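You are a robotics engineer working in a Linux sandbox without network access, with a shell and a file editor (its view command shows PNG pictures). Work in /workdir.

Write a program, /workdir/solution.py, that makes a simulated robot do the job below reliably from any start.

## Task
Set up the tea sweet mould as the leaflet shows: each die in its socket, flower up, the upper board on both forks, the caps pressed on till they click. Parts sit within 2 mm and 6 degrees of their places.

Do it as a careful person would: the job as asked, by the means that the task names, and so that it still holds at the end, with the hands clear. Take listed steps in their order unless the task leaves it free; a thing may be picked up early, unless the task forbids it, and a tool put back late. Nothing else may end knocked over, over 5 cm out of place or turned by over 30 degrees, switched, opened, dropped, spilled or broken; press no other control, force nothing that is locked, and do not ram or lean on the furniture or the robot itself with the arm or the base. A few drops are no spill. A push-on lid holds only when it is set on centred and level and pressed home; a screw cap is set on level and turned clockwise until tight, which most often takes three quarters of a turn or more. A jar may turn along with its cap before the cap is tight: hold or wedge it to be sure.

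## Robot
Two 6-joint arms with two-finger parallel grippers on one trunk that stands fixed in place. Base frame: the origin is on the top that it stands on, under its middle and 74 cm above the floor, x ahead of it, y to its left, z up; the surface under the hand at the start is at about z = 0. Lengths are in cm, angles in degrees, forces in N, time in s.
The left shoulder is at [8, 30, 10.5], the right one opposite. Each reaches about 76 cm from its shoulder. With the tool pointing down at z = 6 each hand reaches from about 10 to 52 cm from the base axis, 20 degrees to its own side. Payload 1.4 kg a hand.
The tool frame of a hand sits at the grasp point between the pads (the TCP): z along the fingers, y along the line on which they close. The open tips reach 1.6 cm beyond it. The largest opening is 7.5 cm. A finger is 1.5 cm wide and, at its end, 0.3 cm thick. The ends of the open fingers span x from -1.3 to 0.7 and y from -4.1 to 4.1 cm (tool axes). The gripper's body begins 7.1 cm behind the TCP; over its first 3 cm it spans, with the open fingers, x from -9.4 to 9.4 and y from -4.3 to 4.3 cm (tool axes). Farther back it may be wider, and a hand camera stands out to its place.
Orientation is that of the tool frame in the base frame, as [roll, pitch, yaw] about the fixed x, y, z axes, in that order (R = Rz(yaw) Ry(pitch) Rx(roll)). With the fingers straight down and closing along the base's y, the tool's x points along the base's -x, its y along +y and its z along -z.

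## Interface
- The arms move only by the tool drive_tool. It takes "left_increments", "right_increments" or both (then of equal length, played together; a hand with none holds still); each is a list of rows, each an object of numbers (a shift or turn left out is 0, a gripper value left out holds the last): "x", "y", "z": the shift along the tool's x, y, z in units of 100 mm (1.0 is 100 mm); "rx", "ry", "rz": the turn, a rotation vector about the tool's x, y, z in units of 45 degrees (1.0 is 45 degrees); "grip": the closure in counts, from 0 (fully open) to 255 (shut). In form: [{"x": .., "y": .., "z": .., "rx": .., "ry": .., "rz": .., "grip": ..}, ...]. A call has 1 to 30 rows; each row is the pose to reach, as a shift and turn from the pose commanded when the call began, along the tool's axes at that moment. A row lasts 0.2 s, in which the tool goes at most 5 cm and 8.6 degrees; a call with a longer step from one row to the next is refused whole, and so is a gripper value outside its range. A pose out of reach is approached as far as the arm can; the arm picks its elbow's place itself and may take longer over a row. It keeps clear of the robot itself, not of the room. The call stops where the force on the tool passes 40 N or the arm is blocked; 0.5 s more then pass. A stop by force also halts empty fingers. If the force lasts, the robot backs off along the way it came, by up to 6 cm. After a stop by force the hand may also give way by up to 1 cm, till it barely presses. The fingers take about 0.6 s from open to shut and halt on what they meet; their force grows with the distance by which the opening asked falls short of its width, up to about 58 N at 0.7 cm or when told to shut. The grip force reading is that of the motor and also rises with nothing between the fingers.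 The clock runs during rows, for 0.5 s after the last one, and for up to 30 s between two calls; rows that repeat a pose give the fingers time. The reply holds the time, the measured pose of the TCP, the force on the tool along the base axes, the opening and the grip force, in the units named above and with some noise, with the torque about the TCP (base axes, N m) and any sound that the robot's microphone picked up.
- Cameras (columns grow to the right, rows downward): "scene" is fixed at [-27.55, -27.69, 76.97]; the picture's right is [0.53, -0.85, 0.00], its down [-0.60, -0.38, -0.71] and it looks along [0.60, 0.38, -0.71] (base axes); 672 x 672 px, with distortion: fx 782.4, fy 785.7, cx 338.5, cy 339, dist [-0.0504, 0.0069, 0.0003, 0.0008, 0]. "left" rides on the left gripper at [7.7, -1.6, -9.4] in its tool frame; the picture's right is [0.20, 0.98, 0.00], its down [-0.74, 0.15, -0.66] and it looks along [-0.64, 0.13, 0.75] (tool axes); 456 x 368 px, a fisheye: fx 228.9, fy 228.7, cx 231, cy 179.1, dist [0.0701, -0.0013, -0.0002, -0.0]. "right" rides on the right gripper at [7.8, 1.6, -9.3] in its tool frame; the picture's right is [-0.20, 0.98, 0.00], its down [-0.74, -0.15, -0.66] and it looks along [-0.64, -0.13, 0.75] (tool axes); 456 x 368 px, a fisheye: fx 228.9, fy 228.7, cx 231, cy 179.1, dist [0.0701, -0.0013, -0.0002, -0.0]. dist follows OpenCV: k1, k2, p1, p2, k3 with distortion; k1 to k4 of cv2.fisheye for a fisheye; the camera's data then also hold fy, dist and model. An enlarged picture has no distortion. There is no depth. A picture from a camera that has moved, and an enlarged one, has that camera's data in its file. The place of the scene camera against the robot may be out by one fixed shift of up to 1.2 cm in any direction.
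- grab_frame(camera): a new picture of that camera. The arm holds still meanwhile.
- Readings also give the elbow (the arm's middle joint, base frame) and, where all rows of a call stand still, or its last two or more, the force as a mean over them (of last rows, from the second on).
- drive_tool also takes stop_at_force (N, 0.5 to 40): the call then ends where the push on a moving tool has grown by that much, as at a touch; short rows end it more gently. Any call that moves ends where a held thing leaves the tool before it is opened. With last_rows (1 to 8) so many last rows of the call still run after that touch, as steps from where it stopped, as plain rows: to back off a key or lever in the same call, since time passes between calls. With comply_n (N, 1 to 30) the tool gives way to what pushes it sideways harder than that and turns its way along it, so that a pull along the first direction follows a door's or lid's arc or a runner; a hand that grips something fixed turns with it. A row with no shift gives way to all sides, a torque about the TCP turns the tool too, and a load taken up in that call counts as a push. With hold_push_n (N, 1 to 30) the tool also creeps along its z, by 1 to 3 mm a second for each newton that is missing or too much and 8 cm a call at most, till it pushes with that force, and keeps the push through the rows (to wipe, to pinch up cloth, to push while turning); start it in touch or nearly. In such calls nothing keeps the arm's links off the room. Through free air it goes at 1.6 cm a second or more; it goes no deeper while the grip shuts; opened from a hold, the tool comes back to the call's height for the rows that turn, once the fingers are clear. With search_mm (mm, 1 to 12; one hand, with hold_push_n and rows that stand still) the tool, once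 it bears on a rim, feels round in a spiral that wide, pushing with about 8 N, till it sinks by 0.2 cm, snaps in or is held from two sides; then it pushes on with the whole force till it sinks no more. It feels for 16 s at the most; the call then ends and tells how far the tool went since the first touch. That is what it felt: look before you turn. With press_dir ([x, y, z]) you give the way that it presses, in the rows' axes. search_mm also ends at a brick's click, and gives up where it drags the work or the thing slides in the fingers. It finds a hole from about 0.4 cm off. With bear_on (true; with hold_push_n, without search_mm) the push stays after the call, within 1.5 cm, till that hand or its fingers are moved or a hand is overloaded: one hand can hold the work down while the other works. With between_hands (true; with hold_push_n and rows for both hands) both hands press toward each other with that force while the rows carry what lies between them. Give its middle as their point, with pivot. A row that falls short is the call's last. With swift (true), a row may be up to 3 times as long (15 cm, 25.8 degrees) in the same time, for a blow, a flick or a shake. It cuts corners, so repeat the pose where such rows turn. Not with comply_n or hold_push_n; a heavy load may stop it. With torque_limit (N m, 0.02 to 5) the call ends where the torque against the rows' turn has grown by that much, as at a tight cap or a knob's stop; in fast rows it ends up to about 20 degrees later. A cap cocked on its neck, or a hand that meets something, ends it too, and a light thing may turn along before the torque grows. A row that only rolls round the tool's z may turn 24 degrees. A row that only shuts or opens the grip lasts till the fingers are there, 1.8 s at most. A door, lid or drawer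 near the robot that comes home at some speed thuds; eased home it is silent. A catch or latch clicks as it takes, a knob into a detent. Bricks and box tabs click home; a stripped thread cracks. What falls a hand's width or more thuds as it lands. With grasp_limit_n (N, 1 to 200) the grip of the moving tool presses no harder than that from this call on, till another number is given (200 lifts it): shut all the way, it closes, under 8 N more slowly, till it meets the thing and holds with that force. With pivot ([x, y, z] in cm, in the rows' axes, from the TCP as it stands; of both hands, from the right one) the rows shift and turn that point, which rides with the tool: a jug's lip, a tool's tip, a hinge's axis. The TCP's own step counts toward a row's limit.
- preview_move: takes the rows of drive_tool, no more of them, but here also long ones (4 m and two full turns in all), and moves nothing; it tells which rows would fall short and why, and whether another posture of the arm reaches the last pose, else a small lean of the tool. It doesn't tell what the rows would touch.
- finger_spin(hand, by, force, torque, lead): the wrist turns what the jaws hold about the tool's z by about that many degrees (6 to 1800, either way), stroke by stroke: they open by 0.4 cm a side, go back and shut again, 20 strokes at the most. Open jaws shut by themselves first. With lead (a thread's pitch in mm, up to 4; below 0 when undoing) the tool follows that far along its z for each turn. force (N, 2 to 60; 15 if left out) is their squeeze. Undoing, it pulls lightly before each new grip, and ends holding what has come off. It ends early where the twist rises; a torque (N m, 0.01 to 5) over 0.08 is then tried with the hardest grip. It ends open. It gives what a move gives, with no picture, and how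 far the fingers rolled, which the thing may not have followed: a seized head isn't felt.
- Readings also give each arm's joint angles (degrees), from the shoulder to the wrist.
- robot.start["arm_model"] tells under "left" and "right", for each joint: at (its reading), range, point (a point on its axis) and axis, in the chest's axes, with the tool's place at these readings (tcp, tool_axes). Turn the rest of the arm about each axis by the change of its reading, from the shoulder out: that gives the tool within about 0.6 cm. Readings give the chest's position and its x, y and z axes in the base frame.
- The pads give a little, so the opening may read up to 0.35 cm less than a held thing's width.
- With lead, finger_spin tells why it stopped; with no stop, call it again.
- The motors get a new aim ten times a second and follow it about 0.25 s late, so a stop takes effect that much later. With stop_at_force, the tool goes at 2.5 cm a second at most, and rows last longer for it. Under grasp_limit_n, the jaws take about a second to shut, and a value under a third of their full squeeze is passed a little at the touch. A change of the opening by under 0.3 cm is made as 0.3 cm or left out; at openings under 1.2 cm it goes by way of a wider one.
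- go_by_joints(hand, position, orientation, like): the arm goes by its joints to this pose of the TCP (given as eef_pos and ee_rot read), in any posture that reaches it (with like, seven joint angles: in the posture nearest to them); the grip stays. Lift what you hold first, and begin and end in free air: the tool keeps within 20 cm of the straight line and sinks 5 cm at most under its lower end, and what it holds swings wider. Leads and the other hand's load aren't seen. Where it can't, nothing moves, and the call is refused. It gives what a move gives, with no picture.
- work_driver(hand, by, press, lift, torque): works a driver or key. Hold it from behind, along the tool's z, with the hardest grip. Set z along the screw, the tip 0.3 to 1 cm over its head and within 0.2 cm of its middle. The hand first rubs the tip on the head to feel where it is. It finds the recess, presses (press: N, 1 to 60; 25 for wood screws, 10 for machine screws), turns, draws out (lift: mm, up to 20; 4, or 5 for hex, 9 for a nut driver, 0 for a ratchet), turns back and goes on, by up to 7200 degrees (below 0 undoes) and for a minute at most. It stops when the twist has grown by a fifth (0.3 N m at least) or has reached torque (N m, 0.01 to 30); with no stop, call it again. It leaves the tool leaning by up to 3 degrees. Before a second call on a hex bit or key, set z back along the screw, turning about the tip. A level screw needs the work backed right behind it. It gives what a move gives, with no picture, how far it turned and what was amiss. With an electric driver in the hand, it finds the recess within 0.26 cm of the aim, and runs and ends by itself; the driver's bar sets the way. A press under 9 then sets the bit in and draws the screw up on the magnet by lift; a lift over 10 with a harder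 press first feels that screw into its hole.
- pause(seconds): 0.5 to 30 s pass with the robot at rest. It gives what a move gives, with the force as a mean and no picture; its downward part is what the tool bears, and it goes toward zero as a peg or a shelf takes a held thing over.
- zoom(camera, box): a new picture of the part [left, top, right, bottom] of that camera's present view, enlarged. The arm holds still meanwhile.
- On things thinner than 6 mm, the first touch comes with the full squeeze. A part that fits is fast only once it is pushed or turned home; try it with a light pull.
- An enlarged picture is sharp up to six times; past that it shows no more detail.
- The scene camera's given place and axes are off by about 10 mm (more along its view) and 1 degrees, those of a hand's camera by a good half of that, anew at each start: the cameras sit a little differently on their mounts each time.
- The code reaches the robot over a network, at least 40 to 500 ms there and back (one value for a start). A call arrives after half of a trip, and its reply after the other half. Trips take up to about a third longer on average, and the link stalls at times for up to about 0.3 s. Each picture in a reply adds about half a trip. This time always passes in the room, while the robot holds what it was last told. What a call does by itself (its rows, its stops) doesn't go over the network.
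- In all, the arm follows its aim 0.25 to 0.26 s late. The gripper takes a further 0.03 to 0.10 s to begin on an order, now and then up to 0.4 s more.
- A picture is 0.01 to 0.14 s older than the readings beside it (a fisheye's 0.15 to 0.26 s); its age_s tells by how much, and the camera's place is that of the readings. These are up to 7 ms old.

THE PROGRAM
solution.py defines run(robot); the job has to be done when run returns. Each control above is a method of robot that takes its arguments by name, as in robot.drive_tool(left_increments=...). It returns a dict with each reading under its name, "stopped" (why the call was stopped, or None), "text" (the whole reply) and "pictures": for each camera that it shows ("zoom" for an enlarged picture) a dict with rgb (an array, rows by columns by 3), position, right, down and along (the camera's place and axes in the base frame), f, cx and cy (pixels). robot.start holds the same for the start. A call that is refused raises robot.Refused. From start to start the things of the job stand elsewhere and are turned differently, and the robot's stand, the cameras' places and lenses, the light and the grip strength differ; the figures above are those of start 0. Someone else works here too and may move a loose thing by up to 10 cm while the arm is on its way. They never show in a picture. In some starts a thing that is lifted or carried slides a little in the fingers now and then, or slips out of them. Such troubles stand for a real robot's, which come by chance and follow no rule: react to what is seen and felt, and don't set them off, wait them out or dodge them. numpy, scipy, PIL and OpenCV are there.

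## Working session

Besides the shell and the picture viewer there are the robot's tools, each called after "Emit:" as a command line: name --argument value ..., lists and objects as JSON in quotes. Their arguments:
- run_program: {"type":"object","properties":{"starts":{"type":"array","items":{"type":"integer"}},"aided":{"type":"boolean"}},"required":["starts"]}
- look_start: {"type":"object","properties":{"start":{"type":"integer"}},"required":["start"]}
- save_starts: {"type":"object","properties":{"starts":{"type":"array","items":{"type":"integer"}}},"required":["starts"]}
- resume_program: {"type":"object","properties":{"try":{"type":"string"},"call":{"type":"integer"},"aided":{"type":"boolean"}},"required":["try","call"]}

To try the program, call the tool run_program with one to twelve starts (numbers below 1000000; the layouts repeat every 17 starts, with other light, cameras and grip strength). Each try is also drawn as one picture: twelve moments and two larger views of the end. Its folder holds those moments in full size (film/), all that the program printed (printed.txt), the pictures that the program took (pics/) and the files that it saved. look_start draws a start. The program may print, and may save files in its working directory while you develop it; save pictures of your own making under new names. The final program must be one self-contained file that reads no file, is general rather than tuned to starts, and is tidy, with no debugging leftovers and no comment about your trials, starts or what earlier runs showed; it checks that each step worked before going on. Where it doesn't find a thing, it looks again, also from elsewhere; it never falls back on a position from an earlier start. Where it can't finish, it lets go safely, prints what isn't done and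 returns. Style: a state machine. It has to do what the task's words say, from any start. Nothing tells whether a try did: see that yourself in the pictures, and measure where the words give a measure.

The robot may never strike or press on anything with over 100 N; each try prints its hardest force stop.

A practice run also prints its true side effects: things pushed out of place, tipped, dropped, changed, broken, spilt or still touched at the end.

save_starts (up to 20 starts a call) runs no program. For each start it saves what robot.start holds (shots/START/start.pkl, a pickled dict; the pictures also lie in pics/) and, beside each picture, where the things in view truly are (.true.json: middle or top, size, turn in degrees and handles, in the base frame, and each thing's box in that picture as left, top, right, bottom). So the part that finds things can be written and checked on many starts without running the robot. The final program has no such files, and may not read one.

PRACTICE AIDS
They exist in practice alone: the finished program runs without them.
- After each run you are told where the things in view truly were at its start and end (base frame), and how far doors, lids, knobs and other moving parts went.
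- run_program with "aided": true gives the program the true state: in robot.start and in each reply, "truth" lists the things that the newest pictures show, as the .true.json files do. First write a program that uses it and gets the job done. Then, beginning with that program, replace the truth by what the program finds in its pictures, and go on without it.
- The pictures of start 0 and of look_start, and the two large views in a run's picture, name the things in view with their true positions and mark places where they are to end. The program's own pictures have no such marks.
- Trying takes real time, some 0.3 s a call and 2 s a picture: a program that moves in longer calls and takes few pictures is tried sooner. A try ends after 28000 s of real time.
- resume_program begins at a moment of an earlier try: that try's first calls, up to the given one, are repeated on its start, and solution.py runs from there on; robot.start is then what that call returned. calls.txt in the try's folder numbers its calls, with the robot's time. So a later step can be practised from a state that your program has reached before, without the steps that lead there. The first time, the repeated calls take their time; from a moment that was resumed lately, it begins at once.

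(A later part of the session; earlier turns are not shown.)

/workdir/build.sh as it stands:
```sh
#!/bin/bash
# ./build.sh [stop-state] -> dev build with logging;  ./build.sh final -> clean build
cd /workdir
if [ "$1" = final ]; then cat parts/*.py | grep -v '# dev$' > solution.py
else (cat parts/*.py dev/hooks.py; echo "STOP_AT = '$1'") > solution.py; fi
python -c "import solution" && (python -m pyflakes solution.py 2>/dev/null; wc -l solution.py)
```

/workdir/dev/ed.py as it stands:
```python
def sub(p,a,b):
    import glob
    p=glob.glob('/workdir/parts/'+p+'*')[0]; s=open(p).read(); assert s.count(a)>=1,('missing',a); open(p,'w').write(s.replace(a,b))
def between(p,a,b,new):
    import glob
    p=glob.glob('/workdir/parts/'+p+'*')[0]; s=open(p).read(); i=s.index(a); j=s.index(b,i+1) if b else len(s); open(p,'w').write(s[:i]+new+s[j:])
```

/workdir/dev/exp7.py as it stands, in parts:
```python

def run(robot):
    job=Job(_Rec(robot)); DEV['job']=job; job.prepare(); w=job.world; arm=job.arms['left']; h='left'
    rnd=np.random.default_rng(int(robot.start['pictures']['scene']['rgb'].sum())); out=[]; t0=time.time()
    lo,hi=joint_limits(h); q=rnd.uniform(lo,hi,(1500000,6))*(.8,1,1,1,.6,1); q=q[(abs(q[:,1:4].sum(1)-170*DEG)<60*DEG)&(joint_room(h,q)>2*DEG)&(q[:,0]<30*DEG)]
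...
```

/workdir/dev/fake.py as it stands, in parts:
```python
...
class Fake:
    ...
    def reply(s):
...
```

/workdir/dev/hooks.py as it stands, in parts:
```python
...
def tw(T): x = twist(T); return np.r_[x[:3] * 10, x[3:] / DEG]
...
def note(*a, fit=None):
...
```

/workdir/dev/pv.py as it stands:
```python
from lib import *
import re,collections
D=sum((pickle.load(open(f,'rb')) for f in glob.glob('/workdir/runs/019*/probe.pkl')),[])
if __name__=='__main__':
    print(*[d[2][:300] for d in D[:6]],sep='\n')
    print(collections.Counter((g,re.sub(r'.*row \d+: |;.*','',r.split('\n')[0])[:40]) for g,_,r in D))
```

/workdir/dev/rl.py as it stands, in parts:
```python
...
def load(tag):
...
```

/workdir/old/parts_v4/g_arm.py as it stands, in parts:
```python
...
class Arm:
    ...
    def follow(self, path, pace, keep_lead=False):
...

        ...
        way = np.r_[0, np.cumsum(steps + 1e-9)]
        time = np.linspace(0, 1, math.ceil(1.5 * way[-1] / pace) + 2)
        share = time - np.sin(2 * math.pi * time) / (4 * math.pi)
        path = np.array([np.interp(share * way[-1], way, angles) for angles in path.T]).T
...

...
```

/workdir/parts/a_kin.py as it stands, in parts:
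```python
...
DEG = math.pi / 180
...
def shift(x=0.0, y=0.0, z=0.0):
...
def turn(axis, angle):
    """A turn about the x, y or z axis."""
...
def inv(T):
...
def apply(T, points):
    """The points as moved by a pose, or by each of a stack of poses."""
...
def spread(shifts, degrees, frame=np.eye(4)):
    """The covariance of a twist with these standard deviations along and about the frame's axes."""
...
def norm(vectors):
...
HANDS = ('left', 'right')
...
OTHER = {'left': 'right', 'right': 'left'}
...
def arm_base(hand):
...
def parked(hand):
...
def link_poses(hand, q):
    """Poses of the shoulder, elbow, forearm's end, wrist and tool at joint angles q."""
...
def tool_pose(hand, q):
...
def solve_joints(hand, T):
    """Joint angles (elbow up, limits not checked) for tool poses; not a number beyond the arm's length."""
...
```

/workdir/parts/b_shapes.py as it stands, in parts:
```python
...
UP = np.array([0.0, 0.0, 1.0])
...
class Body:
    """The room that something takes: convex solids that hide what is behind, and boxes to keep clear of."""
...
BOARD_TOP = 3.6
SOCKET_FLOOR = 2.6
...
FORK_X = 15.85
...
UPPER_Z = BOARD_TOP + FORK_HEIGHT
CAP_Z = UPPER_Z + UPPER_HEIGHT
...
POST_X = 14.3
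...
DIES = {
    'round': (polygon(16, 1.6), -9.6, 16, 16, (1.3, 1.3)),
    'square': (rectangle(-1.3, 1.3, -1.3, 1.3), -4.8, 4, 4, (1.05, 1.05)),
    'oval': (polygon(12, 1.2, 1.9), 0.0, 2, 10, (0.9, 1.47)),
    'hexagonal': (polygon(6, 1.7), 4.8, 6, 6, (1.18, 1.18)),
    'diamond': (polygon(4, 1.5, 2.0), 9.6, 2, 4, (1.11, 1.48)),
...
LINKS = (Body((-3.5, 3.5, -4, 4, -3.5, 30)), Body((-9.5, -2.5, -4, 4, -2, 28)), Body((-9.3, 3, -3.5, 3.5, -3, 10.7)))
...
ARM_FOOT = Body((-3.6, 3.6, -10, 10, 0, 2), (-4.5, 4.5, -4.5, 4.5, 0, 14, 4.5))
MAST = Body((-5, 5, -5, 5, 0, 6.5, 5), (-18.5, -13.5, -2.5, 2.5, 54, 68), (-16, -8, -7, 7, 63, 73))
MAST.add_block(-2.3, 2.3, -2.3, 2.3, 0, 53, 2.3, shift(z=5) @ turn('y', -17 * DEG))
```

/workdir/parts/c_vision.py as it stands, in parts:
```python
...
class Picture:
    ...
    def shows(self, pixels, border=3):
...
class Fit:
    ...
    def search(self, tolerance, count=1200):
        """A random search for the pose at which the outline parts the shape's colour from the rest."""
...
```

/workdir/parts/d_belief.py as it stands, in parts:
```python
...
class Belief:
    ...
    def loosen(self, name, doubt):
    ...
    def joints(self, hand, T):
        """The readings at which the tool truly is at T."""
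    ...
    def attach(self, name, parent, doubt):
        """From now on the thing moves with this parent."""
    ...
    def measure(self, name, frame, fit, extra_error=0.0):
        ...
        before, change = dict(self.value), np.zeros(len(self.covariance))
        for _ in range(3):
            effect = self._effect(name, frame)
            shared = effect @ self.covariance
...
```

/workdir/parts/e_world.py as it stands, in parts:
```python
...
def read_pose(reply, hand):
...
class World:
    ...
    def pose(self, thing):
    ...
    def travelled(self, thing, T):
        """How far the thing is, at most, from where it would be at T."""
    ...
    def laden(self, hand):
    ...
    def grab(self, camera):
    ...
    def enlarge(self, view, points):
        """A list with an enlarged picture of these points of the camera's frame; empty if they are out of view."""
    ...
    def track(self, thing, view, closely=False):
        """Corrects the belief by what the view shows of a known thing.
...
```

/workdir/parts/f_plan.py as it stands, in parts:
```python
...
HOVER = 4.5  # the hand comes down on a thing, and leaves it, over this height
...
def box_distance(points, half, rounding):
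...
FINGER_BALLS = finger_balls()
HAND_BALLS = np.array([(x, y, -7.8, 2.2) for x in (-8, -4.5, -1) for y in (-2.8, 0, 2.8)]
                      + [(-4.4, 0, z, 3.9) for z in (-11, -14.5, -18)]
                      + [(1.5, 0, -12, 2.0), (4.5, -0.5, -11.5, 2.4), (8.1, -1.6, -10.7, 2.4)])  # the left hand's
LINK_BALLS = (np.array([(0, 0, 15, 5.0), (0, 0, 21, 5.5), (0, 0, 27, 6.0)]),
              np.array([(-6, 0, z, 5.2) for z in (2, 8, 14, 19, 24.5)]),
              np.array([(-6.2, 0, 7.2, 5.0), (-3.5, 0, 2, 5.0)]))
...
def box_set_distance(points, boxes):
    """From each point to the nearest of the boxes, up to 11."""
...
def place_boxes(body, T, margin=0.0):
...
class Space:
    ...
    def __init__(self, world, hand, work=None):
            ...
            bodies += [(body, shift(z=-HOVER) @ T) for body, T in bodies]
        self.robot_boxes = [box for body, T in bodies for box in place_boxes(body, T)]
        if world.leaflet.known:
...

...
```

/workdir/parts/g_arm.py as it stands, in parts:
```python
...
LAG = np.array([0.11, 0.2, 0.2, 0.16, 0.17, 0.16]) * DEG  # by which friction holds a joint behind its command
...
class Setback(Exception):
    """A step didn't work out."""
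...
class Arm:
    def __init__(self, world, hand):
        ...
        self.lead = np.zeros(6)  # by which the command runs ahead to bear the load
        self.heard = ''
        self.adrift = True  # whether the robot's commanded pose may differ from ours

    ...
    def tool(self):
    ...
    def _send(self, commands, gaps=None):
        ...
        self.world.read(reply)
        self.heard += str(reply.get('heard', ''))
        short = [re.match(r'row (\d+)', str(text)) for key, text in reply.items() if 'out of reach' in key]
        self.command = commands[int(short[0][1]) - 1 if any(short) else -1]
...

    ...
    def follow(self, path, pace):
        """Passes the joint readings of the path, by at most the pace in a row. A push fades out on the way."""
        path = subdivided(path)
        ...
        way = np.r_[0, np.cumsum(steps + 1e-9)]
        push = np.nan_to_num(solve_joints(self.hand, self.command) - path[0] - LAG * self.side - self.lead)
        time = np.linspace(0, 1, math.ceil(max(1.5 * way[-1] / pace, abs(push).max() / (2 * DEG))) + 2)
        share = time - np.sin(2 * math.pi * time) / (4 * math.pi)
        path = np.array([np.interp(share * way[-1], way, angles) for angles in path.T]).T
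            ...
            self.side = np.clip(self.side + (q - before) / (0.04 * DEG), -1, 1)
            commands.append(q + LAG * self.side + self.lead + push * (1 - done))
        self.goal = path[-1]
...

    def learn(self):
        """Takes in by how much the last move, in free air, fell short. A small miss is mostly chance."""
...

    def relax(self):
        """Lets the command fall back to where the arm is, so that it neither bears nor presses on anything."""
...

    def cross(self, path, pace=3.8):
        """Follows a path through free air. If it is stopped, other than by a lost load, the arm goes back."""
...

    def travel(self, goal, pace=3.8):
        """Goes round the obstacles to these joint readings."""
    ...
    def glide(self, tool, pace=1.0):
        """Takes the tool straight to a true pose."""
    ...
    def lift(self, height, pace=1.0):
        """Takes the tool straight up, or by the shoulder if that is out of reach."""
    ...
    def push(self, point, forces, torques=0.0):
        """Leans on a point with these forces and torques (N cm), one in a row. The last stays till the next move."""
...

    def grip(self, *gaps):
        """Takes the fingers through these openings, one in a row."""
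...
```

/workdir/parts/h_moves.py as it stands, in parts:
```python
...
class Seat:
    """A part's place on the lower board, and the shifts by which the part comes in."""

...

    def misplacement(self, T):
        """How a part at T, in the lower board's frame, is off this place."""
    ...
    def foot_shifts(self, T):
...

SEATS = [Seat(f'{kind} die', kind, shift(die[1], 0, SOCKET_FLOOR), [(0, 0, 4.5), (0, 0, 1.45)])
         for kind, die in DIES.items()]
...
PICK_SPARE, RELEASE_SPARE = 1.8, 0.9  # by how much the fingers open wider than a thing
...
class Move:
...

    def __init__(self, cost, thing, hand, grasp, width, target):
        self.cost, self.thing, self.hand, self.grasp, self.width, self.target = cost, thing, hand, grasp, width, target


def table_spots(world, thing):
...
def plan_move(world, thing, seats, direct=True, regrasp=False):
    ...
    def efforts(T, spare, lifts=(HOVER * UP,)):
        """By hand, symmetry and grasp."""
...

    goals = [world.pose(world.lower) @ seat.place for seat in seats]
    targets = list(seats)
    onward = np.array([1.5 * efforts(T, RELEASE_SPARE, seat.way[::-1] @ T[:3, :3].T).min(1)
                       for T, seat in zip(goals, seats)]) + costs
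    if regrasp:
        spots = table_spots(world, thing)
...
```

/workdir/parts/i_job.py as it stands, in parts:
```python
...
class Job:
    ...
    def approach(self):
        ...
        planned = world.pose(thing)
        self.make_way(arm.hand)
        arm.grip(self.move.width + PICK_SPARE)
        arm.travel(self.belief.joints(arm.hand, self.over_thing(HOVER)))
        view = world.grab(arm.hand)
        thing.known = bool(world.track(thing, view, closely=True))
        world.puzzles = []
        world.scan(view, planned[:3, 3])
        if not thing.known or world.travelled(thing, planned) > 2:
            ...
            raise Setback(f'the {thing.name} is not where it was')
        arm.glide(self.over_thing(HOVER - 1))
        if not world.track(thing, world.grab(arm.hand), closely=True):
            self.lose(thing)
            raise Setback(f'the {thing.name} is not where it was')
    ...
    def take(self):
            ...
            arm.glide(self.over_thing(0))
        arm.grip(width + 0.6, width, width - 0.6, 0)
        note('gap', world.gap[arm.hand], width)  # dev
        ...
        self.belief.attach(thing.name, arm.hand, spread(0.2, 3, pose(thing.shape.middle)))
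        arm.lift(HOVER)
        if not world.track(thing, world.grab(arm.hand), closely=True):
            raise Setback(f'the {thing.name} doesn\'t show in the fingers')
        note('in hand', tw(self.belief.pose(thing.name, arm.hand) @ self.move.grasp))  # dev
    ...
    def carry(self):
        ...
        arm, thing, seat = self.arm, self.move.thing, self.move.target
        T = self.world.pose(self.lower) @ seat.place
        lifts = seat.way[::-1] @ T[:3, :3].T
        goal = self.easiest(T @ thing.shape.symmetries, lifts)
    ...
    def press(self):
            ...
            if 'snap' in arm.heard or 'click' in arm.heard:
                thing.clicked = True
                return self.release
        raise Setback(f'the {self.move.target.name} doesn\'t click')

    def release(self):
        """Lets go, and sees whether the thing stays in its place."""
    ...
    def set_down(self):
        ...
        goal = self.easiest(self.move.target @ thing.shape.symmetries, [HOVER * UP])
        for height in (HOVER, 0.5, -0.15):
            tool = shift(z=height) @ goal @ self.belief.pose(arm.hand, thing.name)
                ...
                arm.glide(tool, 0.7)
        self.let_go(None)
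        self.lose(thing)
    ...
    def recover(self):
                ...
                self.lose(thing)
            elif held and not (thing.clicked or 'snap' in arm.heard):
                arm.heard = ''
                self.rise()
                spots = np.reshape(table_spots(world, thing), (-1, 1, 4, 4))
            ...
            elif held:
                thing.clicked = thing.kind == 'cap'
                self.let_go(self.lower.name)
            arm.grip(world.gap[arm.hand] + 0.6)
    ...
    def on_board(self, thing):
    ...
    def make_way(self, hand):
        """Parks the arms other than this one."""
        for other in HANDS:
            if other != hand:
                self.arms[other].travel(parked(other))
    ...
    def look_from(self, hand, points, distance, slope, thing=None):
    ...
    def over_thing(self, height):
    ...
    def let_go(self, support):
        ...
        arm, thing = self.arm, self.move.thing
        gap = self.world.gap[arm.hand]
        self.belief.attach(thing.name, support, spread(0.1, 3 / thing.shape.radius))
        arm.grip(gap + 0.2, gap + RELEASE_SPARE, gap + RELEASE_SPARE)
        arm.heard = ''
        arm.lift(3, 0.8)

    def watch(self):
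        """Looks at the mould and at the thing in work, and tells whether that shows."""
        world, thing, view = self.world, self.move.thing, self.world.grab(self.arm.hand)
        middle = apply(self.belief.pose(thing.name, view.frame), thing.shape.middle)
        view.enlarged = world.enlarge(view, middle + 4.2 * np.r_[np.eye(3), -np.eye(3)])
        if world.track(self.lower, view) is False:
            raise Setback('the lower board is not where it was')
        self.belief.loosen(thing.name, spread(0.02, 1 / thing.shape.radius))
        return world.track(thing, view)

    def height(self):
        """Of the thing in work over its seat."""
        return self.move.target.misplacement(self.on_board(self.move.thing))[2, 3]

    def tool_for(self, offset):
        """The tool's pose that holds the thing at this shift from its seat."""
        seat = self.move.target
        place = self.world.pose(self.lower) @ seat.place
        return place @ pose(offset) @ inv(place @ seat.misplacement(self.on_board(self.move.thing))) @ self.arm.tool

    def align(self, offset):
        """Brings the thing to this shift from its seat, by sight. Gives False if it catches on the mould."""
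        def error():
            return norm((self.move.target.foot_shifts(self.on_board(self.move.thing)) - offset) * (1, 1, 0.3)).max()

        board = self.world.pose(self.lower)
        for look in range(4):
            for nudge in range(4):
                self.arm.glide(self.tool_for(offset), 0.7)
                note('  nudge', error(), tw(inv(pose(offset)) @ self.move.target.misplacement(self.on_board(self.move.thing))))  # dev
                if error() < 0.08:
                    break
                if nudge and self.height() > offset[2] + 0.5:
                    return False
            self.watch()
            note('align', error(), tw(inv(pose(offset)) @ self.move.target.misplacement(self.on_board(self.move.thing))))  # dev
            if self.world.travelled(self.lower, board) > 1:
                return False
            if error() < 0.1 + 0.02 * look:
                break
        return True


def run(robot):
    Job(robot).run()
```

```bash
cd /workdir/dev; cat > pv2.py <<'E'
from pv import *
h='left'; Bq=[];Bg=[];Fq=[];Fg=[];Br=[]
for g,path,r in D:
    m=re.search(r'\(row (\d+): ([^;]*);',r)
    if not m: Fq+=list(path[[-1,-6]]); Fg+=[g]*2
    elif int(m[1])>=13:
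        n=int(m[1])
        if 'meet' in m[2]: Bq.append(path[n-1]*.3+path[n-2]*.7); Bg.append(g); Br.append('other' in m[2])
        Fq.append(path[n-3]); Fg.append(g)
Bq,Bg,Fq,Fg,Br=map(np.array,(Bq,Bg,Fq,Fg,Br))
balls=np.vstack([FINGER_BALLS,HAND_BALLS]); ALL=np.vstack([balls,*LINK_BALLS])
def pts(q):
    links=link_poses(h,q); P=apply(links[-1],balls[:,:3]); P[:,:len(FINGER_BALLS)]+=np.sign(FINGER_BALLS[:,1:2])*links[-1][:,None,:3,1]*3.75
    return links,np.hstack([P]+[apply(T,l[:,:3]) for T,l in zip(links,LINK_BALLS)])
def terms(q):
    links,P=pts(q); R=ALL[:,3]
    other=[b for body,T in zip(LINKS,link_poses('right',parked('right'))) for b in place_boxes(body,T)]+place_boxes(ARM_FOOT,pose(arm_base('right')))
    fr,half,_=LINKS[0].boxes[0]; ua=box_distance(apply(inv(links[0]@fr),P),half,1.5); ua[:,len(balls):]=20
    d=np.array([box_set_distance(P,b) for b in (place_boxes(MAST,np.eye(4)),place_boxes(ARM_FOOT,pose(arm_base(h))),other)]+[ua])-R
    return d.min(2).T,d.argmin(2).T
if __name__=='__main__':
    np.set_printoptions(precision=1)
    t,a=terms(Bq); tf,_=terms(Fq); T=tool_pose(h,Bq)
    for g in range(4):
        print(g,(Bg==g).sum(),np.percentile(t[Bg==g].min(1),[0,10,50,90,100]),'free',np.percentile(tf[Fg==g].min(1),[0,10,50]))
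        for i in np.flatnonzero(Bg==g)[np.argsort(-t[Bg==g].min(1))][:24:3]: print('  ',(Bq[i]/DEG).round().astype(int),T[i,:3,3],'z',T[i,:3,2],'x',T[i,:3,0],t[i],int(Br[i]))
E
python pv2.py
```

```text
0 152 [-2.4 -1.1 -0.1  1.1  2.7] free [-2.0 -0.4  1.5]
   [-81 -44 151  49  -5 -62] [  6.1  13.0   5.1] z [ 0.1 -0.4 -0.9] x [-0.9  0.3 -0.3] [ 5.0  3.3  5.0  2.7] 0
   [-49 -35 153  34 -41 -32] [ 24.8  22.3   5.3] z [ 0.7  0.2 -0.7] x [-0.7  0.2 -0.7] [ 5.0  2.4  5.0  2.5] 0
   [ 17   4 147  63 -46  45] [ 10.2  46.0   6.2] z [-0.6  0.6 -0.6] x [-0.4  0.4  0.8] [ 5.0  1.8  5.0  2.3] 0
   [-62 -33 151  55  21 -95] [  4.0  12.1   5.2] z [-0.3 -0.3 -0.9] x [-0.8 -0.5  0.4] [ 4.6  3.0  5.0  1.6] 0
   [ 42 -43 156  50 -43 -78] [ 11.3  46.0   4.1] z [-0.3  0.7 -0.7] x [ 0.5 -0.5 -0.7] [ 5.0  2.8  5.0  1.4] 0
   [-38 -25 149  60  33 -62] [  7.1  13.5   6.7] z [-0.4 -0.4 -0.8] x [-0.8 -0.3  0.5] [ 5.0  3.4  5.0  1.1] 0
   [ 41 -64 166  36 -34 -49] [ 14.2  45.9   3.6] z [ 0.0  0.8 -0.6] x [ 0.3 -0.6 -0.8] [ 5.0  1.3  5.0  0.9] 0
   [-24 -53 160  47  34  62] [ 16.8  18.3   3.3] z [ 0.1 -0.7 -0.7] x [ 0.1  0.7 -0.7] [ 5.0  2.4  5.0  0.8] 0
1 166 [-2.4 -1.2 -0.2  1.5  3.0] free [-2.8 -0.6  1.1]
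   [-60 -26 154  14  12 -10] [ 14.7   6.6   2.8] z [ 0.1 -0.6 -0.8] x [-0.5  0.6 -0.6] [ 5.0  3.0  5.0  3.4] 0
   [-95 -34 152  26 -36 -17] [ 13.0   8.6   6.0] z [ 0.5 -0.5 -0.7] x [-0.2  0.7 -0.7] [ 4.1  2.7  5.0  2.5] 0
   [-62 -21 145  57  17 -66] [  4.9  13.6   4.2] z [-0.3 -0.1 -1.0] x [-1.0 -0.1  0.3] [ 5.0  2.4  5.0  2.2] 0
   [-80 -36 155  16   6  16] [ 9.9  5.3  5.3] z [ 0.0 -0.7 -0.7] x [ 0.1  0.7 -0.7] [ 1.9  2.6  5.0  3.2] 0
   [-43 -57 161  43  22  68] [ 16.8  16.6   3.3] z [ 0.1 -0.6 -0.8] x [ 0.5  0.7 -0.5] [ 5.0  2.4  5.0  1.8] 0
   [ 25 -15 151  61 -45  60] [  8.7  47.1   7.4] z [-0.5  0.6 -0.7] x [-0.5  0.4  0.7] [ 5.0  2.0  5.0  1.6] 0
   [-20 -28 155  55  49 -84] [ 11.8  11.4   9.0] z [-0.3 -0.7 -0.7] x [-0.3 -0.6  0.8] [ 5.0  2.8  5.0  1.5] 0
   [-66 -47 155  53 -23 -79] [ 14.5  17.3   3.3] z [ 0.5 -0.1 -0.9] x [-0.8 -0.3 -0.4] [ 5.0  2.5  5.0  1.1] 0
2 83 [-2.6 -1.7 -0.8  1.7  4.0] free [-2.1 -0.9  2.0]
   [-73  52  57  82  36 -68] [  6.0 -15.0   7.1] z [-0.6 -0.0 -0.8] x [-0.8  0.0  0.6] [  5.0   5.0   4.0  14.0] 0
   [-77  45  66  40 -38 -64] [ 24.8 -22.5   5.0] z [ 0.7 -0.2 -0.7] x [-0.7 -0.0 -0.7] [  5.0   5.0   2.9  14.0] 0
   [-75  43  66  47  10 -42] [ 13.2 -21.1   4.5] z [-0.1 -0.4 -0.9] x [-0.8  0.5 -0.2] [  5.0   5.0   2.7  14.0] 0
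   [-88  20 110   1 -21 -11] [ 13.4 -18.2   5.7] z [ 0.4 -0.7 -0.6] x [-0.2  0.6 -0.8] [  1.7   5.0   1.9  14.0] 0
   [-85  30  94  25 -16   1] [ 15.0 -16.7   2.5] z [ 0.3 -0.5 -0.8] x [-0.1  0.9 -0.5] [  3.4   5.0   1.3  14.0] 0
   [-79  29 108 -16   3   7] [ 15.8 -23.6   3.7] z [ 0.1 -0.9 -0.5] x [ 0.0  0.5 -0.9] [  5.0   5.0   1.2  14.0] 0
   [-74  35  78  11  28   9] [ 15.4 -27.7  11.4] z [-0.3 -0.8 -0.5] x [-0.0  0.5 -0.9] [  5.0   5.0   1.0  14.0] 1
   [-83  24 101   1 -10 -33] [ 12.9 -23.2   8.4] z [ 0.3 -0.8 -0.6] x [-0.6  0.4 -0.7] [  5.0   5.0   1.0  14.0] 1
3 63 [-1.8 -0.9  0.0  1.3  3.1] free [-1.9  0.1  2.9]
   [-95 -26 135  71 -21 -84] [  6.6  15.0   7.3] z [ 0.4 -0.0 -0.9] x [-0.9  0.2 -0.4] [ 5.0  4.1  5.0  3.1] 0
   [-85   2 115  51 -42 -58] [ 17.1   1.0   8.7] z [ 0.7 -0.1 -0.7] x [-0.7  0.3 -0.7] [  1.7   5.0   5.0  14.0] 0
   [-90   2 122  -1 -11  -4] [  9.1 -14.2  11.4] z [ 0.2 -0.8 -0.5] x [-0.1  0.5 -0.8] [  1.4   5.0   5.0  14.0] 0
   [-81 -18 138  37 -37 -89] [ 16.6   4.5   6.8] z [ 0.6 -0.2 -0.7] x [-0.8 -0.3 -0.6] [  1.2   5.0   5.0  12.7] 0
   [-93 -12 125  45 -19 -40] [ 7.5  2.6  8.5] z [ 0.3 -0.4 -0.9] x [-0.6  0.7 -0.5] [  0.7   5.0   5.0  12.6] 0
   [-69  37  95  59  46 -67] [ 4.7 -8.5  4.5] z [-0.7 -0.1 -0.7] x [-0.7  0.0  0.7] [  0.6   5.0   5.0  14.0] 0
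   [-92  18  85  78   1  23] [ 6.2 -0.7 11.6] z [-0.0  0.0 -1.0] x [ 0.4  0.9  0.0] [  0.4   5.0   3.4  10.2] 0
   [-86   6 119  26 -24 -26] [13.4 -6.2  5.7] z [ 0.4 -0.4 -0.8] x [-0.4  0.7 -0.6] [  0.2   5.0   5.0  14.0] 0
```

```bash
cd /workdir/dev; cat > pv3.py <<'E'
from pv2 import *
from scipy.optimize import least_squares
np.set_printoptions(precision=1)
Q=np.vstack([Bq,Fq]); nb=len(Bq); t,_=terms(Q); links,P=pts(Q); sel=np.r_[0:len(FINGER_BALLS):3,len(FINGER_BALLS):len(ALL)]; P=P[:,sel]; R=ALL[sel,3]
def model(x):
    E=apply(links[-1],x[8:11][None]); A=np.hstack([P,E]); r=np.r_[R,x[11]]
    A=np.stack([A[...,0]-6-x[0],abs(A[...,1])-30,A[...,2]],-1); d=abs(A)-x[1:4]
    D=norm(np.maximum(d,0))+np.minimum(d.max(-1),0)-x[4]-r
    return np.c_[D.min(1),t[:,[0,2,3]]-x[5:8]],D.argmin(1)
def res(x):
    c=model(x)[0].min(1); return np.r_[c[:nb],np.minimum(c[nb:],0)]
rnd=np.random.default_rng(0); best=[]
for k in range(10):
    r=least_squares(res,np.array([0,3,8,5,2,-.5,-.5,-.5,6,-1,-10,3.5])+rnd.normal(size=12)*np.r_[1,1,2,3,1,.3,.3,.3,4,2,3,1],loss='soft_l1',f_scale=.5,max_nfev=40); best.append((r.cost,r.x))
for c,x in sorted(best,key=lambda b:b[0])[:5]: print('%.1f'%c,x,np.percentile(res(x)[:nb],[0,5,50,95,100]),np.bincount(model(x)[0][:nb].argmin(1)))
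x=min(best,key=lambda b:b[0])[1]; m,a=model(x); print(collections.Counter(tuple(np.r_[ALL[sel],[x[8:]]][i].round(1).tolist()) for i in a[:nb][m[:nb].argmin(1)==0]).most_common(8))
E
time python pv3.py
```

```text
81.6 [ 1.4  0.9  9.4  4.5  1.5 -0.3 -1.3 -0.5 -6.9 -6.1 -5.9  0.6] [-1.9 -1.0  0.1  1.2  2.7] [ 110   60   56  238]
81.8 [ 1.4  0.8  9.3  4.4  1.6 -0.3 -1.3 -0.5  6.7  0.4 -7.7 -0.4] [-1.9 -1.0  0.1  1.2  2.7] [ 110   60   56  238]
82.0 [  0.0   4.4  11.9   5.9  -1.0  -0.3  -1.3  -0.5  14.4 -30.4 -19.1 -26.9] [-1.9 -1.0  0.1  1.2  2.7] [ 109   59   53  243]
82.4 [  0.0   2.9  10.1   4.7   0.7  -0.3  -1.3  -0.5  -2.1  -1.2 -13.6   5.0] [-1.9 -1.0  0.1  1.2  2.7] [ 109   60   56  239]
82.6 [-147.1  168.9   29.1   23.2  -18.3   -0.3   -1.3   -0.5   -8.4    0.4  -16.9    6.3] [-1.9 -1.0  0.1  1.2  2.7] [ 110   59   53  242]
[((8.1, -1.6, -10.7, 2.4), 28), ((0.2, 0.6, -2.6, 0.9), 15), ((0.5, -0.2, 1.0, 0.2), 10), ((-3.5, 1.2, -5.2, 1.6), 8), ((-0.7, -0.2, 1.0, 0.2), 6), ((-3.6, -0.6, -2.6, 0.9), 6), ((-0.3, -1.2, -5.2, 1.6), 6), ((-8.2, 1.2, -5.2, 1.6), 5)]
real	0m18.785s
user	0m33.653s
sys	0m0.121s
```

```bash
cd /workdir/dev; cat > pv4.py <<'E'
from pv2 import *
from scipy.optimize import least_squares
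np.set_printoptions(precision=1)
Q=np.vstack([Bq,Fq]); nb=len(Bq); t,_=terms(Q); links,P=pts(Q); sel=np.r_[0:len(FINGER_BALLS):3,len(FINGER_BALLS):len(balls),len(ALL)-2:len(ALL)]; P=P[:,sel]; R=ALL[sel,3]
def bd(A,half): d=abs(A)-half; return norm(np.maximum(d,0))+np.minimum(d.max(-1),0)
foot=(bd(np.stack([P[...,0]-6,abs(P[...,1])-30,P[...,2]],-1),(3.6,10.8,5.4))-R).min(1)
U=apply(inv(links[0]),P); V=apply(inv(pose(arm_base(h))@turn('z',Q[:,0])),P)
def model(x):
    r=R.copy(); r[-3]+=x[0]; r[-2:]+=x[1]
    a=bd(U-(x[2],x[3],13),x[4:7])-x[7]-r; b=bd(V-x[8:11],x[11:14])-x[14]-r
    return np.c_[foot,t[:,[0,2]]+(.3,1.3),a.min(1),b.min(1)],a.argmin(1),b.argmin(1)
def res(x):
    c=model(x)[0].min(1); return np.r_[c[:nb],np.minimum(c[nb:],0)]
rnd=np.random.default_rng(0); best=[]
for k in range(12):
    r=least_squares(res,np.array([0,0,0,0,2,2,14,1.5,1,0,9,2,3,2,1.5])+rnd.normal(size=15)*.8,loss='soft_l1',f_scale=.5,max_nfev=40); best.append((r.cost,r.x))
for c,x in sorted(best,key=lambda b:b[0])[:4]: print('%.1f'%c,x,np.percentile(res(x)[:nb],[0,5,50,95,100]),np.bincount(model(x)[0][:nb].argmin(1)))
x=min(best,key=lambda b:b[0])[1]; m,a,b=model(x)
for i in np.argsort(-res(x)[:nb])[:8]: print((Q[i]/DEG).round(),m[i],ALL[sel][a[i]],U[i,a[i]])
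E
time python pv4.py
```

```text
61.1 [  -0.4  -10.4 -675.6    0.6  677.7    1.2   13.2    2.0    8.3    2.1    9.7    0.3    5.0    2.9   -2.0] [-1.7 -0.8  0.1  1.0  2.7] [ 105   59   54   89  157]
63.8 [-0.5 -0.6 -1.0  0.8  3.9  1.4 14.0  1.4  8.5 -0.0  9.1  0.7  3.3  3.0 -2.3] [-1.7 -0.9  0.1  1.2  2.7] [ 111   59   54  133  107]
64.9 [  -0.4    1.2    4.4    0.7   -5.7    0.0   13.5    5.5 -182.5   -0.5    8.5  188.2    3.3   -7.2    6.1] [-1.7 -0.9  0.1  1.1  2.7] [ 101   59   54  181   69]
65.9 [  -0.2   -0.5 -325.4    0.5  327.4    0.8   13.7    2.2  -11.1    3.2   10.9   28.4   12.2    7.1   -8.9] [-2.0 -1.0  0.1  1.1  2.7] [ 103   59   54  121  127]
[-80.0  39.0  84.0  10.0 -13.0  17.0] [  3.4   5.3   2.7  22.9  34.7] [ -4.4   0.0 -18.0   3.9] [29.8 -0.3 34.5]
[-74.0  35.0  78.0  11.0  28.0   9.0] [  5.6   5.3   2.3  23.1  36.9] [ -4.4   0.0 -18.0   3.9] [ 29.0   0.6  37.3]
[-83.0  24.0 101.0   1.0 -10.0 -33.0] [  3.2   5.3   2.3  23.0  31.9] [ -4.4   0.0 -18.0   3.9] [31.1 -0.2 26.3]
[-91.0 -40.0 157.0   8.0 -13.0 -36.0] [ 5.7  2.1  6.3  8.8  8.1] [ -4.4   0.0 -18.0   3.9] [16.9 -0.3  0.5]
[-85.0   2.0 115.0  51.0 -42.0 -58.0] [ 14.4   2.0   6.3  18.1  17.8] [  4.5  -0.5 -11.5   2.4] [24.6 -2.4  4.6]
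[-81.0  31.0  92.0   3.0  -9.0 -31.0] [  1.9   5.3   1.9  23.0  34.9] [ -4.4   0.0 -18.0   3.9] [30.7 -0.2 31.2]
[-83.0 -21.0 141.0  12.0 -36.0 -55.0] [ 14.5   1.8   6.3  14.8  15.0] [ -4.4   0.0 -18.0   3.9] [22.8 -0.8  5.4]
[-90.0   2.0 122.0  -1.0 -11.0  -4.0] [  5.8   1.7   6.3  21.1  22.8] [ -4.4   0.0 -18.0   3.9] [29.2 -0.3 15.5]
real	1m9.421s
user	1m19.561s
sys	0m0.314s
```

```bash
cd /workdir/dev; cat > t7.py <<'E'
from lib import *
for d in ('015_start4','018_start4','015_start12'):
    L=pickle.load(open('/workdir/runs/'+d+'/log.pkl','rb')); o=[]
    for n,(nm,k,r) in enumerate(L['log']):
        if isinstance(r,dict) and nm=='drive_tool' and 'left_increments' in k:
            T=read_pose(r,'left'); c=[]
            for gap in (r['left_finger_gap'],7.5):
                B=np.vstack([FINGER_BALLS,HAND_BALLS]); P=apply(T,B[:,:3]); P[:len(FINGER_BALLS)]+=np.sign(FINGER_BALLS[:,1:2])*T[:3,1]*gap/2
                c.append((box_distance(P-(6,30,0),np.array([3.6,10.8,5.4]),0)-B[:,3]).min())
            bad=any('out of reach' in key for key in r)
            if c[0]<1.5 or bad: o.append('%d%s %.1f/%.1f'%(n,'*'*bad,*c))
    print(d,' | '.join(o[-24:]))
E
python t7.py
```

```text
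015_start4 262 1.0/1.1 | 263 1.1/1.1 | 280* 1.1/1.2 | 282 1.1/1.1 | 283 1.1/1.1 | 302* 1.1/1.1 | 304 1.0/1.1 | 305 1.1/1.1 | 325* 1.1/1.1 | 327 1.0/1.0 | 328 1.0/1.0 | 345* 1.1/1.1 | 347 1.0/1.1 | 348 1.0/1.0 | 364 0.6/0.6 | 367* -0.0/-0.1 | 369 -0.3/-0.2 | 388 0.5/0.5 | 391* 0.0/-0.2 | 393 -0.3/-0.2 | 408 1.5/1.5 | 411* 1.0/1.1 | 413 1.0/1.0 | 414 1.0/1.0
018_start4 189 1.3/1.3 | 192 0.4/0.5 | 195* -0.1/-0.1 | 197 -0.4/-0.1 | 221* 1.1/1.1 | 223 1.1/1.1 | 224 1.1/1.1 | 243 1.4/1.5 | 246* 1.1/1.1 | 248 1.0/1.0 | 249 1.0/1.0
015_start12 114 1.4/1.2 | 117 0.5/0.4 | 119 0.6/0.5 | 120 0.5/0.3 | 121 0.9/0.2 | 147 0.5/-0.5 | 149 0.4/-0.7 | 150 1.3/-0.7 | 177* -0.3/-0.7 | 179 -0.3/-0.7 | 460* 27.3/27.3
```

```bash
cd /workdir/dev && cat > e3.py <<'E'
from ed import *
sub('b',"MAST = Body((-5","FOOT_ROOM = Body((-3.6, 3.6, -10.8, 10.8, 0, 5.4))  # the robot keeps its hands out of this\nMAST = Body((-5")
sub('f',"        self.robot_boxes = [box","        bodies += [(FOOT_ROOM, pose(arm_base(side))) for side in HANDS]\n        self.robot_boxes = [box")
sub('g','''        push = np.nan_to_num(solve_joints(self.hand, self.command) - path[0] - LAG * self.side - self.lead)
        time = np.linspace(0, 1, math.ceil(max(1.5 * way[-1] / pace, abs(push).max() / (2 * DEG))) + 2)
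''','''        time = np.linspace(0, 1, math.ceil(1.5 * way[-1] / pace) + 2)
''')
sub('g'," + push * (1 - done))",")")
sub('g',"in a row. A push fades out on the way.","in a row, allowing for friction and load.")
sub('g',"        self.heard = ''\n","        self.clicked = False  # whether a click has been heard since the fingers last moved\n")
sub('g',"        self.heard += str(reply.get('heard', ''))\n","        self.clicked |= bool(re.search('snap|click', str(reply.get('heard'))))\n")
between('g','    def relax(self)','    def cross','')
between('g','    def grip(self',None,'''    def ease(self):
        """Lets what the hand holds rest on its support, under a slight push."""
        self.lead = np.zeros(6)
        self.push(self.tool[:3, 3], [-1.5 * UP] * 2)

    def grip(self, *gaps):
        """Takes the fingers through these openings, one in a row."""
        self._send([self.command] * (len(gaps) + 1), [*gaps, gaps[-1]])
        self.lead, self.clicked = np.zeros(6), False


''')
sub('h','''place on the lower board, and the shifts by which the part comes in."""''','''place on the lower board, and the shifts from there by which the part comes in.

    The part hovers at the first shift and is lined up at the second. Each further one takes it past an edge.
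    """''')
between('h',"SEATS = [Seat(","\nPICK_SPARE",'''SEATS = [Seat(f'{kind} die', kind, shift(die[1], 0, SOCKET_FLOOR), np.outer((4.5, 1.45, -0.25), UP))
         for kind, die in DIES.items()]
SEATS.append(Seat('upper board', 'upper', shift(z=UPPER_Z), np.outer((5.2, 4.1, 2.7, 1.6, -0.25), UP)))
for end_name, end_turn in (('diamond', turn('z', 0)), ('round', turn('z', math.pi))):
    SEATS.append(Seat(f'fork by the {end_name} die', 'fork', end_turn @ shift(FORK_X, 0, BOARD_TOP),
                      [(0.4, 0, 6.6), (0.4, 0, 5.5), (0.4, 0, 4.3), (0.4, 0, 3.1), (0.05, 0, 0.8), (-0.04, 0, -0.25)],
                      (0.14, 0.3, 0.25)))
    SEATS.append(Seat(f'cap by the {end_name} die', 'cap', end_turn @ shift(POST_X, 0, CAP_Z),
                      np.outer((3.0, 1.45, -0.25), UP)))
''')
sub('h',"cost, thing, hand, grasp, width, target\n\n","cost, thing, hand, grasp, width, target\n        self.cameras = [hand]  # those that watch the thing go in\n\n")
sub('h','''    def misplacement(self''','''    def lifts(self, board):
        """The shifts in the base frame that the hand has to reach, with the lower board at this pose."""
        return self.way[1::-1] @ (board @ self.place)[:3, :3].T

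    def misplacement(self''')
sub('h','''    goals = [world.pose(world.lower) @ seat.place for seat in seats]
    targets = list(seats)
    onward = np.array([1.5 * efforts(T, RELEASE_SPARE, seat.way[::-1] @ T[:3, :3].T).min(1)
                       for T, seat in zip(goals, seats)]) + costs
''','''    board, targets = world.pose(world.lower), list(seats)
    onward = 1.5 * np.array([efforts(board @ seat.place, RELEASE_SPARE, seat.lifts(board)).min(1) for seat in seats])
    onward += costs
''')
between('i',"        for _ in range(3):\n            note('grasp error'","        arm.grip(width + 0.6",'''        for leeway in (0.13, 0.16, 0.2, 0.3, 0.4):
            note('grasp error', tw(inv(self.over_thing(0)) @ arm.tool))  # dev
            miss = norm(self.over_thing(0)[:3, 3] - arm.tool[:3, 3])
            if miss < leeway:
                break
            if miss < 0.6:
                arm.learn()
            arm.glide(self.over_thing(0))
        else:
            raise Setback(f'the fingers don\\'t get round the {thing.name}')
''')
sub('i',"        arm.lift(HOVER)\n","        arm.lift(HOVER)\n        arm.learn()\n")
sub('i',"        arm.glide(self.over_thing(HOVER - 1))\n","        arm.glide(self.over_thing(HOVER - 1))\n        arm.learn()\n")
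between('i',"        T = self.world.pose(self.lower) @ seat.place\n        lifts","    def release",'''        board = self.world.pose(self.lower)
        lifts = seat.lifts(board)
        goal = self.easiest(board @ seat.place @ thing.shape.symmetries, lifts)
        arm.travel(self.belief.joints(arm.hand, pose(lifts[-1]) @ goal @ self.belief.pose(arm.hand, thing.name)), 2.8)
        arm.learn()
        if thing is self.world.upper:  # it hides the mould from the hand that holds it
            self.call_witnesses()
        self.watch()
        return self.insert

    def insert(self):
        """Lines the thing up by sight and lowers it in stages. If it sticks, more cameras watch the next attempt."""
        seat = self.move.target
        for attempt in range(4):
            if attempt:
                self.arm.lift(max(seat.way[1, 2] - self.heights().min(), 0.5))
                self.call_witnesses()
                self.watch()
            if self.align(seat.way[1]) and all(map(self.sink, seat.way[2:])):
                return self.press if seat.kind == 'cap' else self.release
        raise Setback(f'the {seat.name} doesn\\'t go in')

    def press(self):
        """Presses the cap straight down, harder and harder, until it clicks."""
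        arm, thing = self.arm, self.move.thing
        for force in (14, 20, 26, 31, 35):
            if not arm.clicked:
                arm.push(self.world.pose(thing)[:3, 3], np.outer((0.6, 0.7, 0.8, 0.9, 1, 1, 1, 0.7, 0.4), -force * UP))
                note('PRESSED', force, arm.clicked)  # dev
        if not arm.clicked:
            raise Setback(f'the {self.move.target.name} doesn\\'t click')
        thing.clicked = True
        return self.release

''')
between('i',"        for height in (HOVER, 0.5, -0.15):","        self.let_go(None)",'''        self.make_way(arm.hand)
        arm.travel(self.belief.joints(arm.hand, shift(z=HOVER) @ goal @ self.belief.pose(arm.hand, thing.name)), 2.8)
        world.track(thing, world.grab(arm.hand), closely=True)
        for height in (0.8, -0.2):
            arm.learn()
            arm.glide(shift(z=height) @ goal @ self.belief.pose(arm.hand, thing.name), 0.7)
''')
sub('i','''            elif held and not (thing.clicked or 'snap' in arm.heard):
                arm.heard = ''
''','''            elif held and not (thing.kind == 'cap' and arm.clicked):
''')
sub('i',"                thing.clicked = thing.kind == 'cap'\n","                thing.clicked = True\n")
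sub('i','''"""Parks the arms other than this one."""
        for other in HANDS:
            if other != hand:''','''"""Parks the empty hands other than this one."""
        for other in HANDS:
            if other != hand and not self.world.laden(other):''')
between('i',"        gap = self.world.gap[arm.hand]\n        self.belief.attach","    def tool_for",'''        gap = self.world.gap[arm.hand]
        arm.ease()
        self.belief.attach(thing.name, support, spread(0.1, 3 / thing.shape.radius))
        arm.grip(gap + 0.2, gap + RELEASE_SPARE, gap + RELEASE_SPARE)
        arm.lift(3, 0.8)

    def call_witnesses(self):
        """Lets the scene camera and the other hand watch the thing go in as well."""
        move, world, other = self.move, self.world, OTHER[self.move.hand]
        ends = np.array([world.pose(move.thing), world.pose(self.lower) @ move.target.place])
        points = np.vstack(apply(ends, move.thing.shape.skin[::3]))
        move.cameras = [move.hand, 'scene']
        if self.look_from(other, points, 22, world.random.uniform(30, 45), move.thing):
            move.cameras.insert(1, other)

    def watch(self):
        """Looks at the mould and at the thing in work, and tells whether that shows."""
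        world, thing, seen = self.world, self.move.thing, []
        points = np.vstack([thing.shape.middle + 4.2 * np.r_[np.eye(3), -np.eye(3)], thing.shape.skin])
        self.belief.loosen(thing.name, spread(0.02, 1 / thing.shape.radius))
        for view in map(world.grab, self.move.cameras):
            view.enlarged = world.enlarge(view, apply(self.belief.pose(thing.name, view.frame), points))
            if world.track(self.lower, view) is False:
                raise Setback('the lower board is not where it was')
            seen.append(world.track(thing, view))
        return any(seen) or seen[0]

    def heights(self):
        """Of the foot of the thing in work over its seat, all round."""
        return self.move.target.foot_shifts(self.on_board(self.move.thing))[:, 2]

''')
between('i',"    def align(self, offset)","\n\ndef run(robot)",'''    def align(self, offset):
        """Brings the thing through free air to this shift from its seat, by sight. Gives False if it is hindered."""
        def error():
            return norm((self.move.target.foot_shifts(self.on_board(self.move.thing)) - offset) * (1, 1, 0.3)).max()

        board = self.world.pose(self.lower)
        for look in range(4):
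            for _ in range(3):
                self.arm.glide(self.tool_for(offset), 0.7)
                note('  nudge', error(), tw(inv(pose(offset)) @ self.move.target.misplacement(self.on_board(self.move.thing))))  # dev
                if self.heights().mean() > offset[2] + 0.8:
                    return False
                self.arm.learn()
                if error() < 0.09:
                    break
            self.watch()
            note('align', error(), tw(inv(pose(offset)) @ self.move.target.misplacement(self.on_board(self.move.thing))))  # dev
            if self.world.travelled(self.lower, board) > 1:
                return False
            if error() < 0.12 + 0.03 * look:
                break
        return True

    def sink(self, offset):
        """Lowers the thing to this shift from its seat. Where it catches, a light circling push helps it on."""
        arm = self.arm
        arm.glide(self.tool_for(offset), 0.45)
        self.watch()
        note('INSERTED' if offset[2] < 0 else 'sunk', self.move.target.name, tw(self.move.target.misplacement(self.on_board(self.move.thing))))  # dev
        if self.heights().max() > offset[2] + 0.5 and not arm.clicked:
            time = np.linspace(0, 1, 25)
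            circle = np.minimum(6 * np.minimum(time, 1 - time), 1) * np.exp(6j * math.pi * time)
            arm.push(self.world.pose(self.move.thing)[:3, 3], np.c_[2.2 * circle.real, 2.2 * circle.imag, -4 - 3 * time],
                     np.outer(30 * np.sin(4 * math.pi * time), UP))
            self.watch()
            note('WIGGLED', self.move.target.name, tw(self.move.target.misplacement(self.on_board(self.move.thing))))  # dev
        return self.heights().max() < offset[2] + 0.58 or arm.clicked
''')
E
python e3.py; cd ..; grep -n "heard\|self.height()" parts/*.py dev/fake.py; ./build.sh; sed -n 1,60p dev/fake.py
```

```text
parts/g_arm.py:23:        self.clicked = False  # whether a click has been heard since the fingers last moved
parts/g_arm.py:43:        self.clicked |= bool(re.search('snap|click', str(reply.get('heard'))))
dev/fake.py:28:        if 'STATE press' in DEV['lines'][-1]: r['heard']='snap'
2185 solution.py
"""fake.py N [N..] : run the state machine with perfect sight and a kinematic robot. N>=100: layout N%100 mirrored/jittered; option topple=KIND:REST"""
from lib import *
import json,collections
from lib import _Rec
def layout(i):
    out={}
    for f in glob.glob('/workdir/shots/%d/pics/*.true.json'%(i%100))+glob.glob('/workdir/dev/layouts/%d.json'%(i%100)):
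        for t in json.load(open(f))['things']:
            kind=next(k for k in SHAPES if k in t['name']); out[kind,round(t['centre'][0]),round(t['centre'][1])]=(kind,flat_pose(*t['centre'][:2],t['yaw']*DEG))
    return list(out.values())
class Fake:
    class Refused(Exception): pass
    def __init__(s,i):
        s.start=pickle.load(open('../shots/%d/start.pkl'%(i%100),'rb')); s.T={h:read_pose(s.start,h) for h in HANDS}; s.g={h:7.5 for h in HANDS}; s.t=0
    def reply(s):
        r={'stopped':None,'text':'','time':s.t}
        for h in HANDS: r.update({h+'_eef_pos':s.T[h][:3,3],h+'_ee_rot':Rotation.from_matrix(s.T[h][:3,:3]).as_euler('xyz',True),h+'_finger_gap':s.g[h]})
        return r
    def pause(s,seconds): return s.reply()
    def go_by_joints(s,**k): return s.reply()
    def drive_tool(s,**k):
        (h,rows),=k.items(); h=h.split('_')[0]; T0=s.T[h]; assert 0<len(rows)<=30,len(rows); s.t+=1+.2*len(rows)
        for row in rows:
            T=T0@from_twist(np.array([row[a] for a in ('x','y','z','rx','ry','rz')])*np.repeat((10,45*DEG),3)); d=twist(inv(s.T[h])@T)
            assert norm(d[:3])<5 and norm(d[3:])<8.6*DEG,d; s.T[h]=T
            if 'grip' in row: s.g[h]=DEV['job'].move.width if row['grip']==255 else 7.5*(1-row['grip']/255)
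        r=s.reply()
        if 'STATE press' in DEV['lines'][-1]: r['heard']='snap'
        return r
class V:
    def __init__(s,c): s.camera=c; s.frame=c+' camera'
def scan(w,view,near=None):
    w.belief.covariance*=.01
    for t in w.things:
        if not t.known:
            if t.name not in w.belief.value:
                j=[k for k,_ in LAY].index(t.kind); w.belief.set(t.name,LAY.pop(j)[1],spread(.1,1))
            t.known=True
World.grab=lambda w,c:V(c); World.enlarge=lambda *a:[]; World.see_fingers=World.track=lambda *a,**k:True; World.scan=scan
LAG*=0; World.unseen=lambda w,v,p:p
_lg=Job.let_go
def lg(j,support):
    _lg(j,support); n=j.move.thing.name; T=j.belief.value[n]
    if support: j.belief.value[n]=j.move.target.place.copy()
    else: T[2,3]=j.move.target[2,3]
Job.let_go=lg
import builtins,lib; lib.print=lambda *a:None; lib.MOST_SETBACKS=2
for a in [a for a in sys.argv[1:] if a.isdigit() and __name__=='__main__']:
    i=int(a); LAY=layout(i); DEV.update(n=0,lines=[],log=[]); rng=np.random.default_rng(i)
    if i>=100: LAY=[(k,T if k in('leaflet','lower') else T@turn('z',math.pi*rng.integers(2) if k=='upper' else rng.uniform(0,7))) for k,T in LAY]
    if 'topple' in sys.argv: LAY=[(k,T@SHAPES[k].rests[rng.integers(len(SHAPES[k].rests))]) for k,T in LAY]
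    if len(LAY)!=12: print(i,'incomplete',len(LAY)); continue
    t=time.time(); DEV['job']=j=Job(_Rec(Fake(i))); j.run()
    pl=[l.split(' PLAN ')[1].split() for l in DEV['lines'] if 'PLAN' in l]
    print(i,'cpu %.0f sim %.0f'%(time.time()-t,DEV['t']),' '.join('%s:%s%.0f/%.0f%s'%(p[0][:3],p[2][0].upper(),float(p[3]),float(p[-1]),'>T' if p[4]=='table' else '') for p in pl),dict(collections.Counter(l.split('SETBACK')[1] for l in DEV['lines'] if 'SETBACK' in l)),flush=True)
```

```bash
cd /workdir/dev && (python fake.py 1 2 3 4 5 6 7 > /tmp/f1.txt 2>&1 & python fake.py 8 9 10 11 13 14 15 16 > /tmp/f2.txt 2>&1; wait; cat /tmp/f1.txt /tmp/f2.txt)
```

```text
1 cpu 15 sim 457 hex:R0/5 ova:R0/5 squ:R1/15 rou:R2/10 dia:R3/20 for:R6/15 for:R9/40 upp:R1/10 cap:R1/10 cap:R2/15 {}
2 cpu 11 sim 503 hex:R0/0 rou:L1/15 squ:L2/25 ova:L4/30 dia:R4/20 for:R1/0 for:R10/0>T for:R1/19 upp:R4/10 cap:R1/5 cap:R2/15 {}
3 cpu 8 sim 512 rou:L0/10 squ:L1/15 dia:R2/25 ova:R3/25 hex:L4/30 for:R1/10 for:R8/35 upp:R2/20 cap:R1/10 cap:L2/20 {}
4 cpu 13 sim 550 dia:R0/5 squ:L0/10 hex:R0/10 ova:L3/25 rou:L7/0 for:R1/10 for:R8/15>T for:L2/11 upp:R1/15 cap:R1/10 cap:L4/25 {}
5 cpu 11 sim 581 squ:L0/10 ova:L1/10 hex:L1/15 rou:L2/20 dia:L3/20 for:R1/15 for:R10/25>T for:L2/19 upp:L1/15 cap:L2/10 cap:R2/15 {}
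6 cpu 11 sim 533 squ:L0/10 ova:L2/20 hex:L2/20 dia:L3/20 rou:L8/50 for:R1/15 for:R9/0>T for:L2/25 upp:L3/10 cap:R2/15 cap:L4/20 {}
7 cpu 16 sim 548 hex:R0/10 squ:R1/15 rou:R1/20 dia:R4/20 ova:L17/45>T ova:R1/12 for:R5/15 for:R14/30>T for:R3/29 upp:R2/15 cap:R1/10 cap:R3/25 {}
8 cpu 13 sim 509 squ:R0/5 rou:L0/10 hex:L4/35 ova:R4/35 dia:R7/20 for:R4/20 for:R9/10 upp:L2/20 cap:R1/10 cap:R2/15 {}
9 cpu 12 sim 529 dia:L0/5 squ:R1/15 rou:R2/15 hex:R3/30 ova:R3/30 for:R5/35 for:R8/15 upp:L3/25 cap:R2/20 cap:R4/30 {}
10 cpu 12 sim 579 dia:L1/10 ova:L1/15 squ:L1/20 hex:L2/15 rou:L2/20 for:R2/20 for:R11/0>T for:L5/10 upp:L3/20 cap:L2/20 cap:R3/25 {}
11 cpu 12 sim 572 dia:R0/5 squ:L0/10 hex:L1/15 ova:L4/10 rou:L9/5 for:L2/15 for:R7/10>T for:R1/10 upp:R3/15 cap:R1/10 cap:L3/25 {}
13 cpu 15 sim 592 rou:L0/5 ova:L0/10 hex:L1/15 squ:L1/20 dia:L3/20 for:R1/15 for:R9/5>T for:L2/5 upp:L2/20 cap:R2/15 cap:R8/0>T cap:L1/10 {}
14 cpu 11 sim 446 hex:R0/5 squ:R0/5 rou:R0/5 ova:R1/10 dia:R3/20 for:R2/10 for:R5/15 upp:R1/10 cap:R1/5 cap:R8/45 {}
15 cpu 11 sim 517 squ:R1/15 hex:R2/20 ova:R4/25 dia:R4/20 rou:R7/10 for:R8/35 for:R7/10>T for:L1/15 upp:R4/25 cap:R2/15 cap:R4/30 {}
16 cpu 8 sim 506 rou:L0/10 squ:L1/20 ova:L1/20 hex:L2/20 dia:L8/30 for:R2/5 for:R9/35 upp:L1/15 cap:R1/10 cap:R4/30 {}
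```

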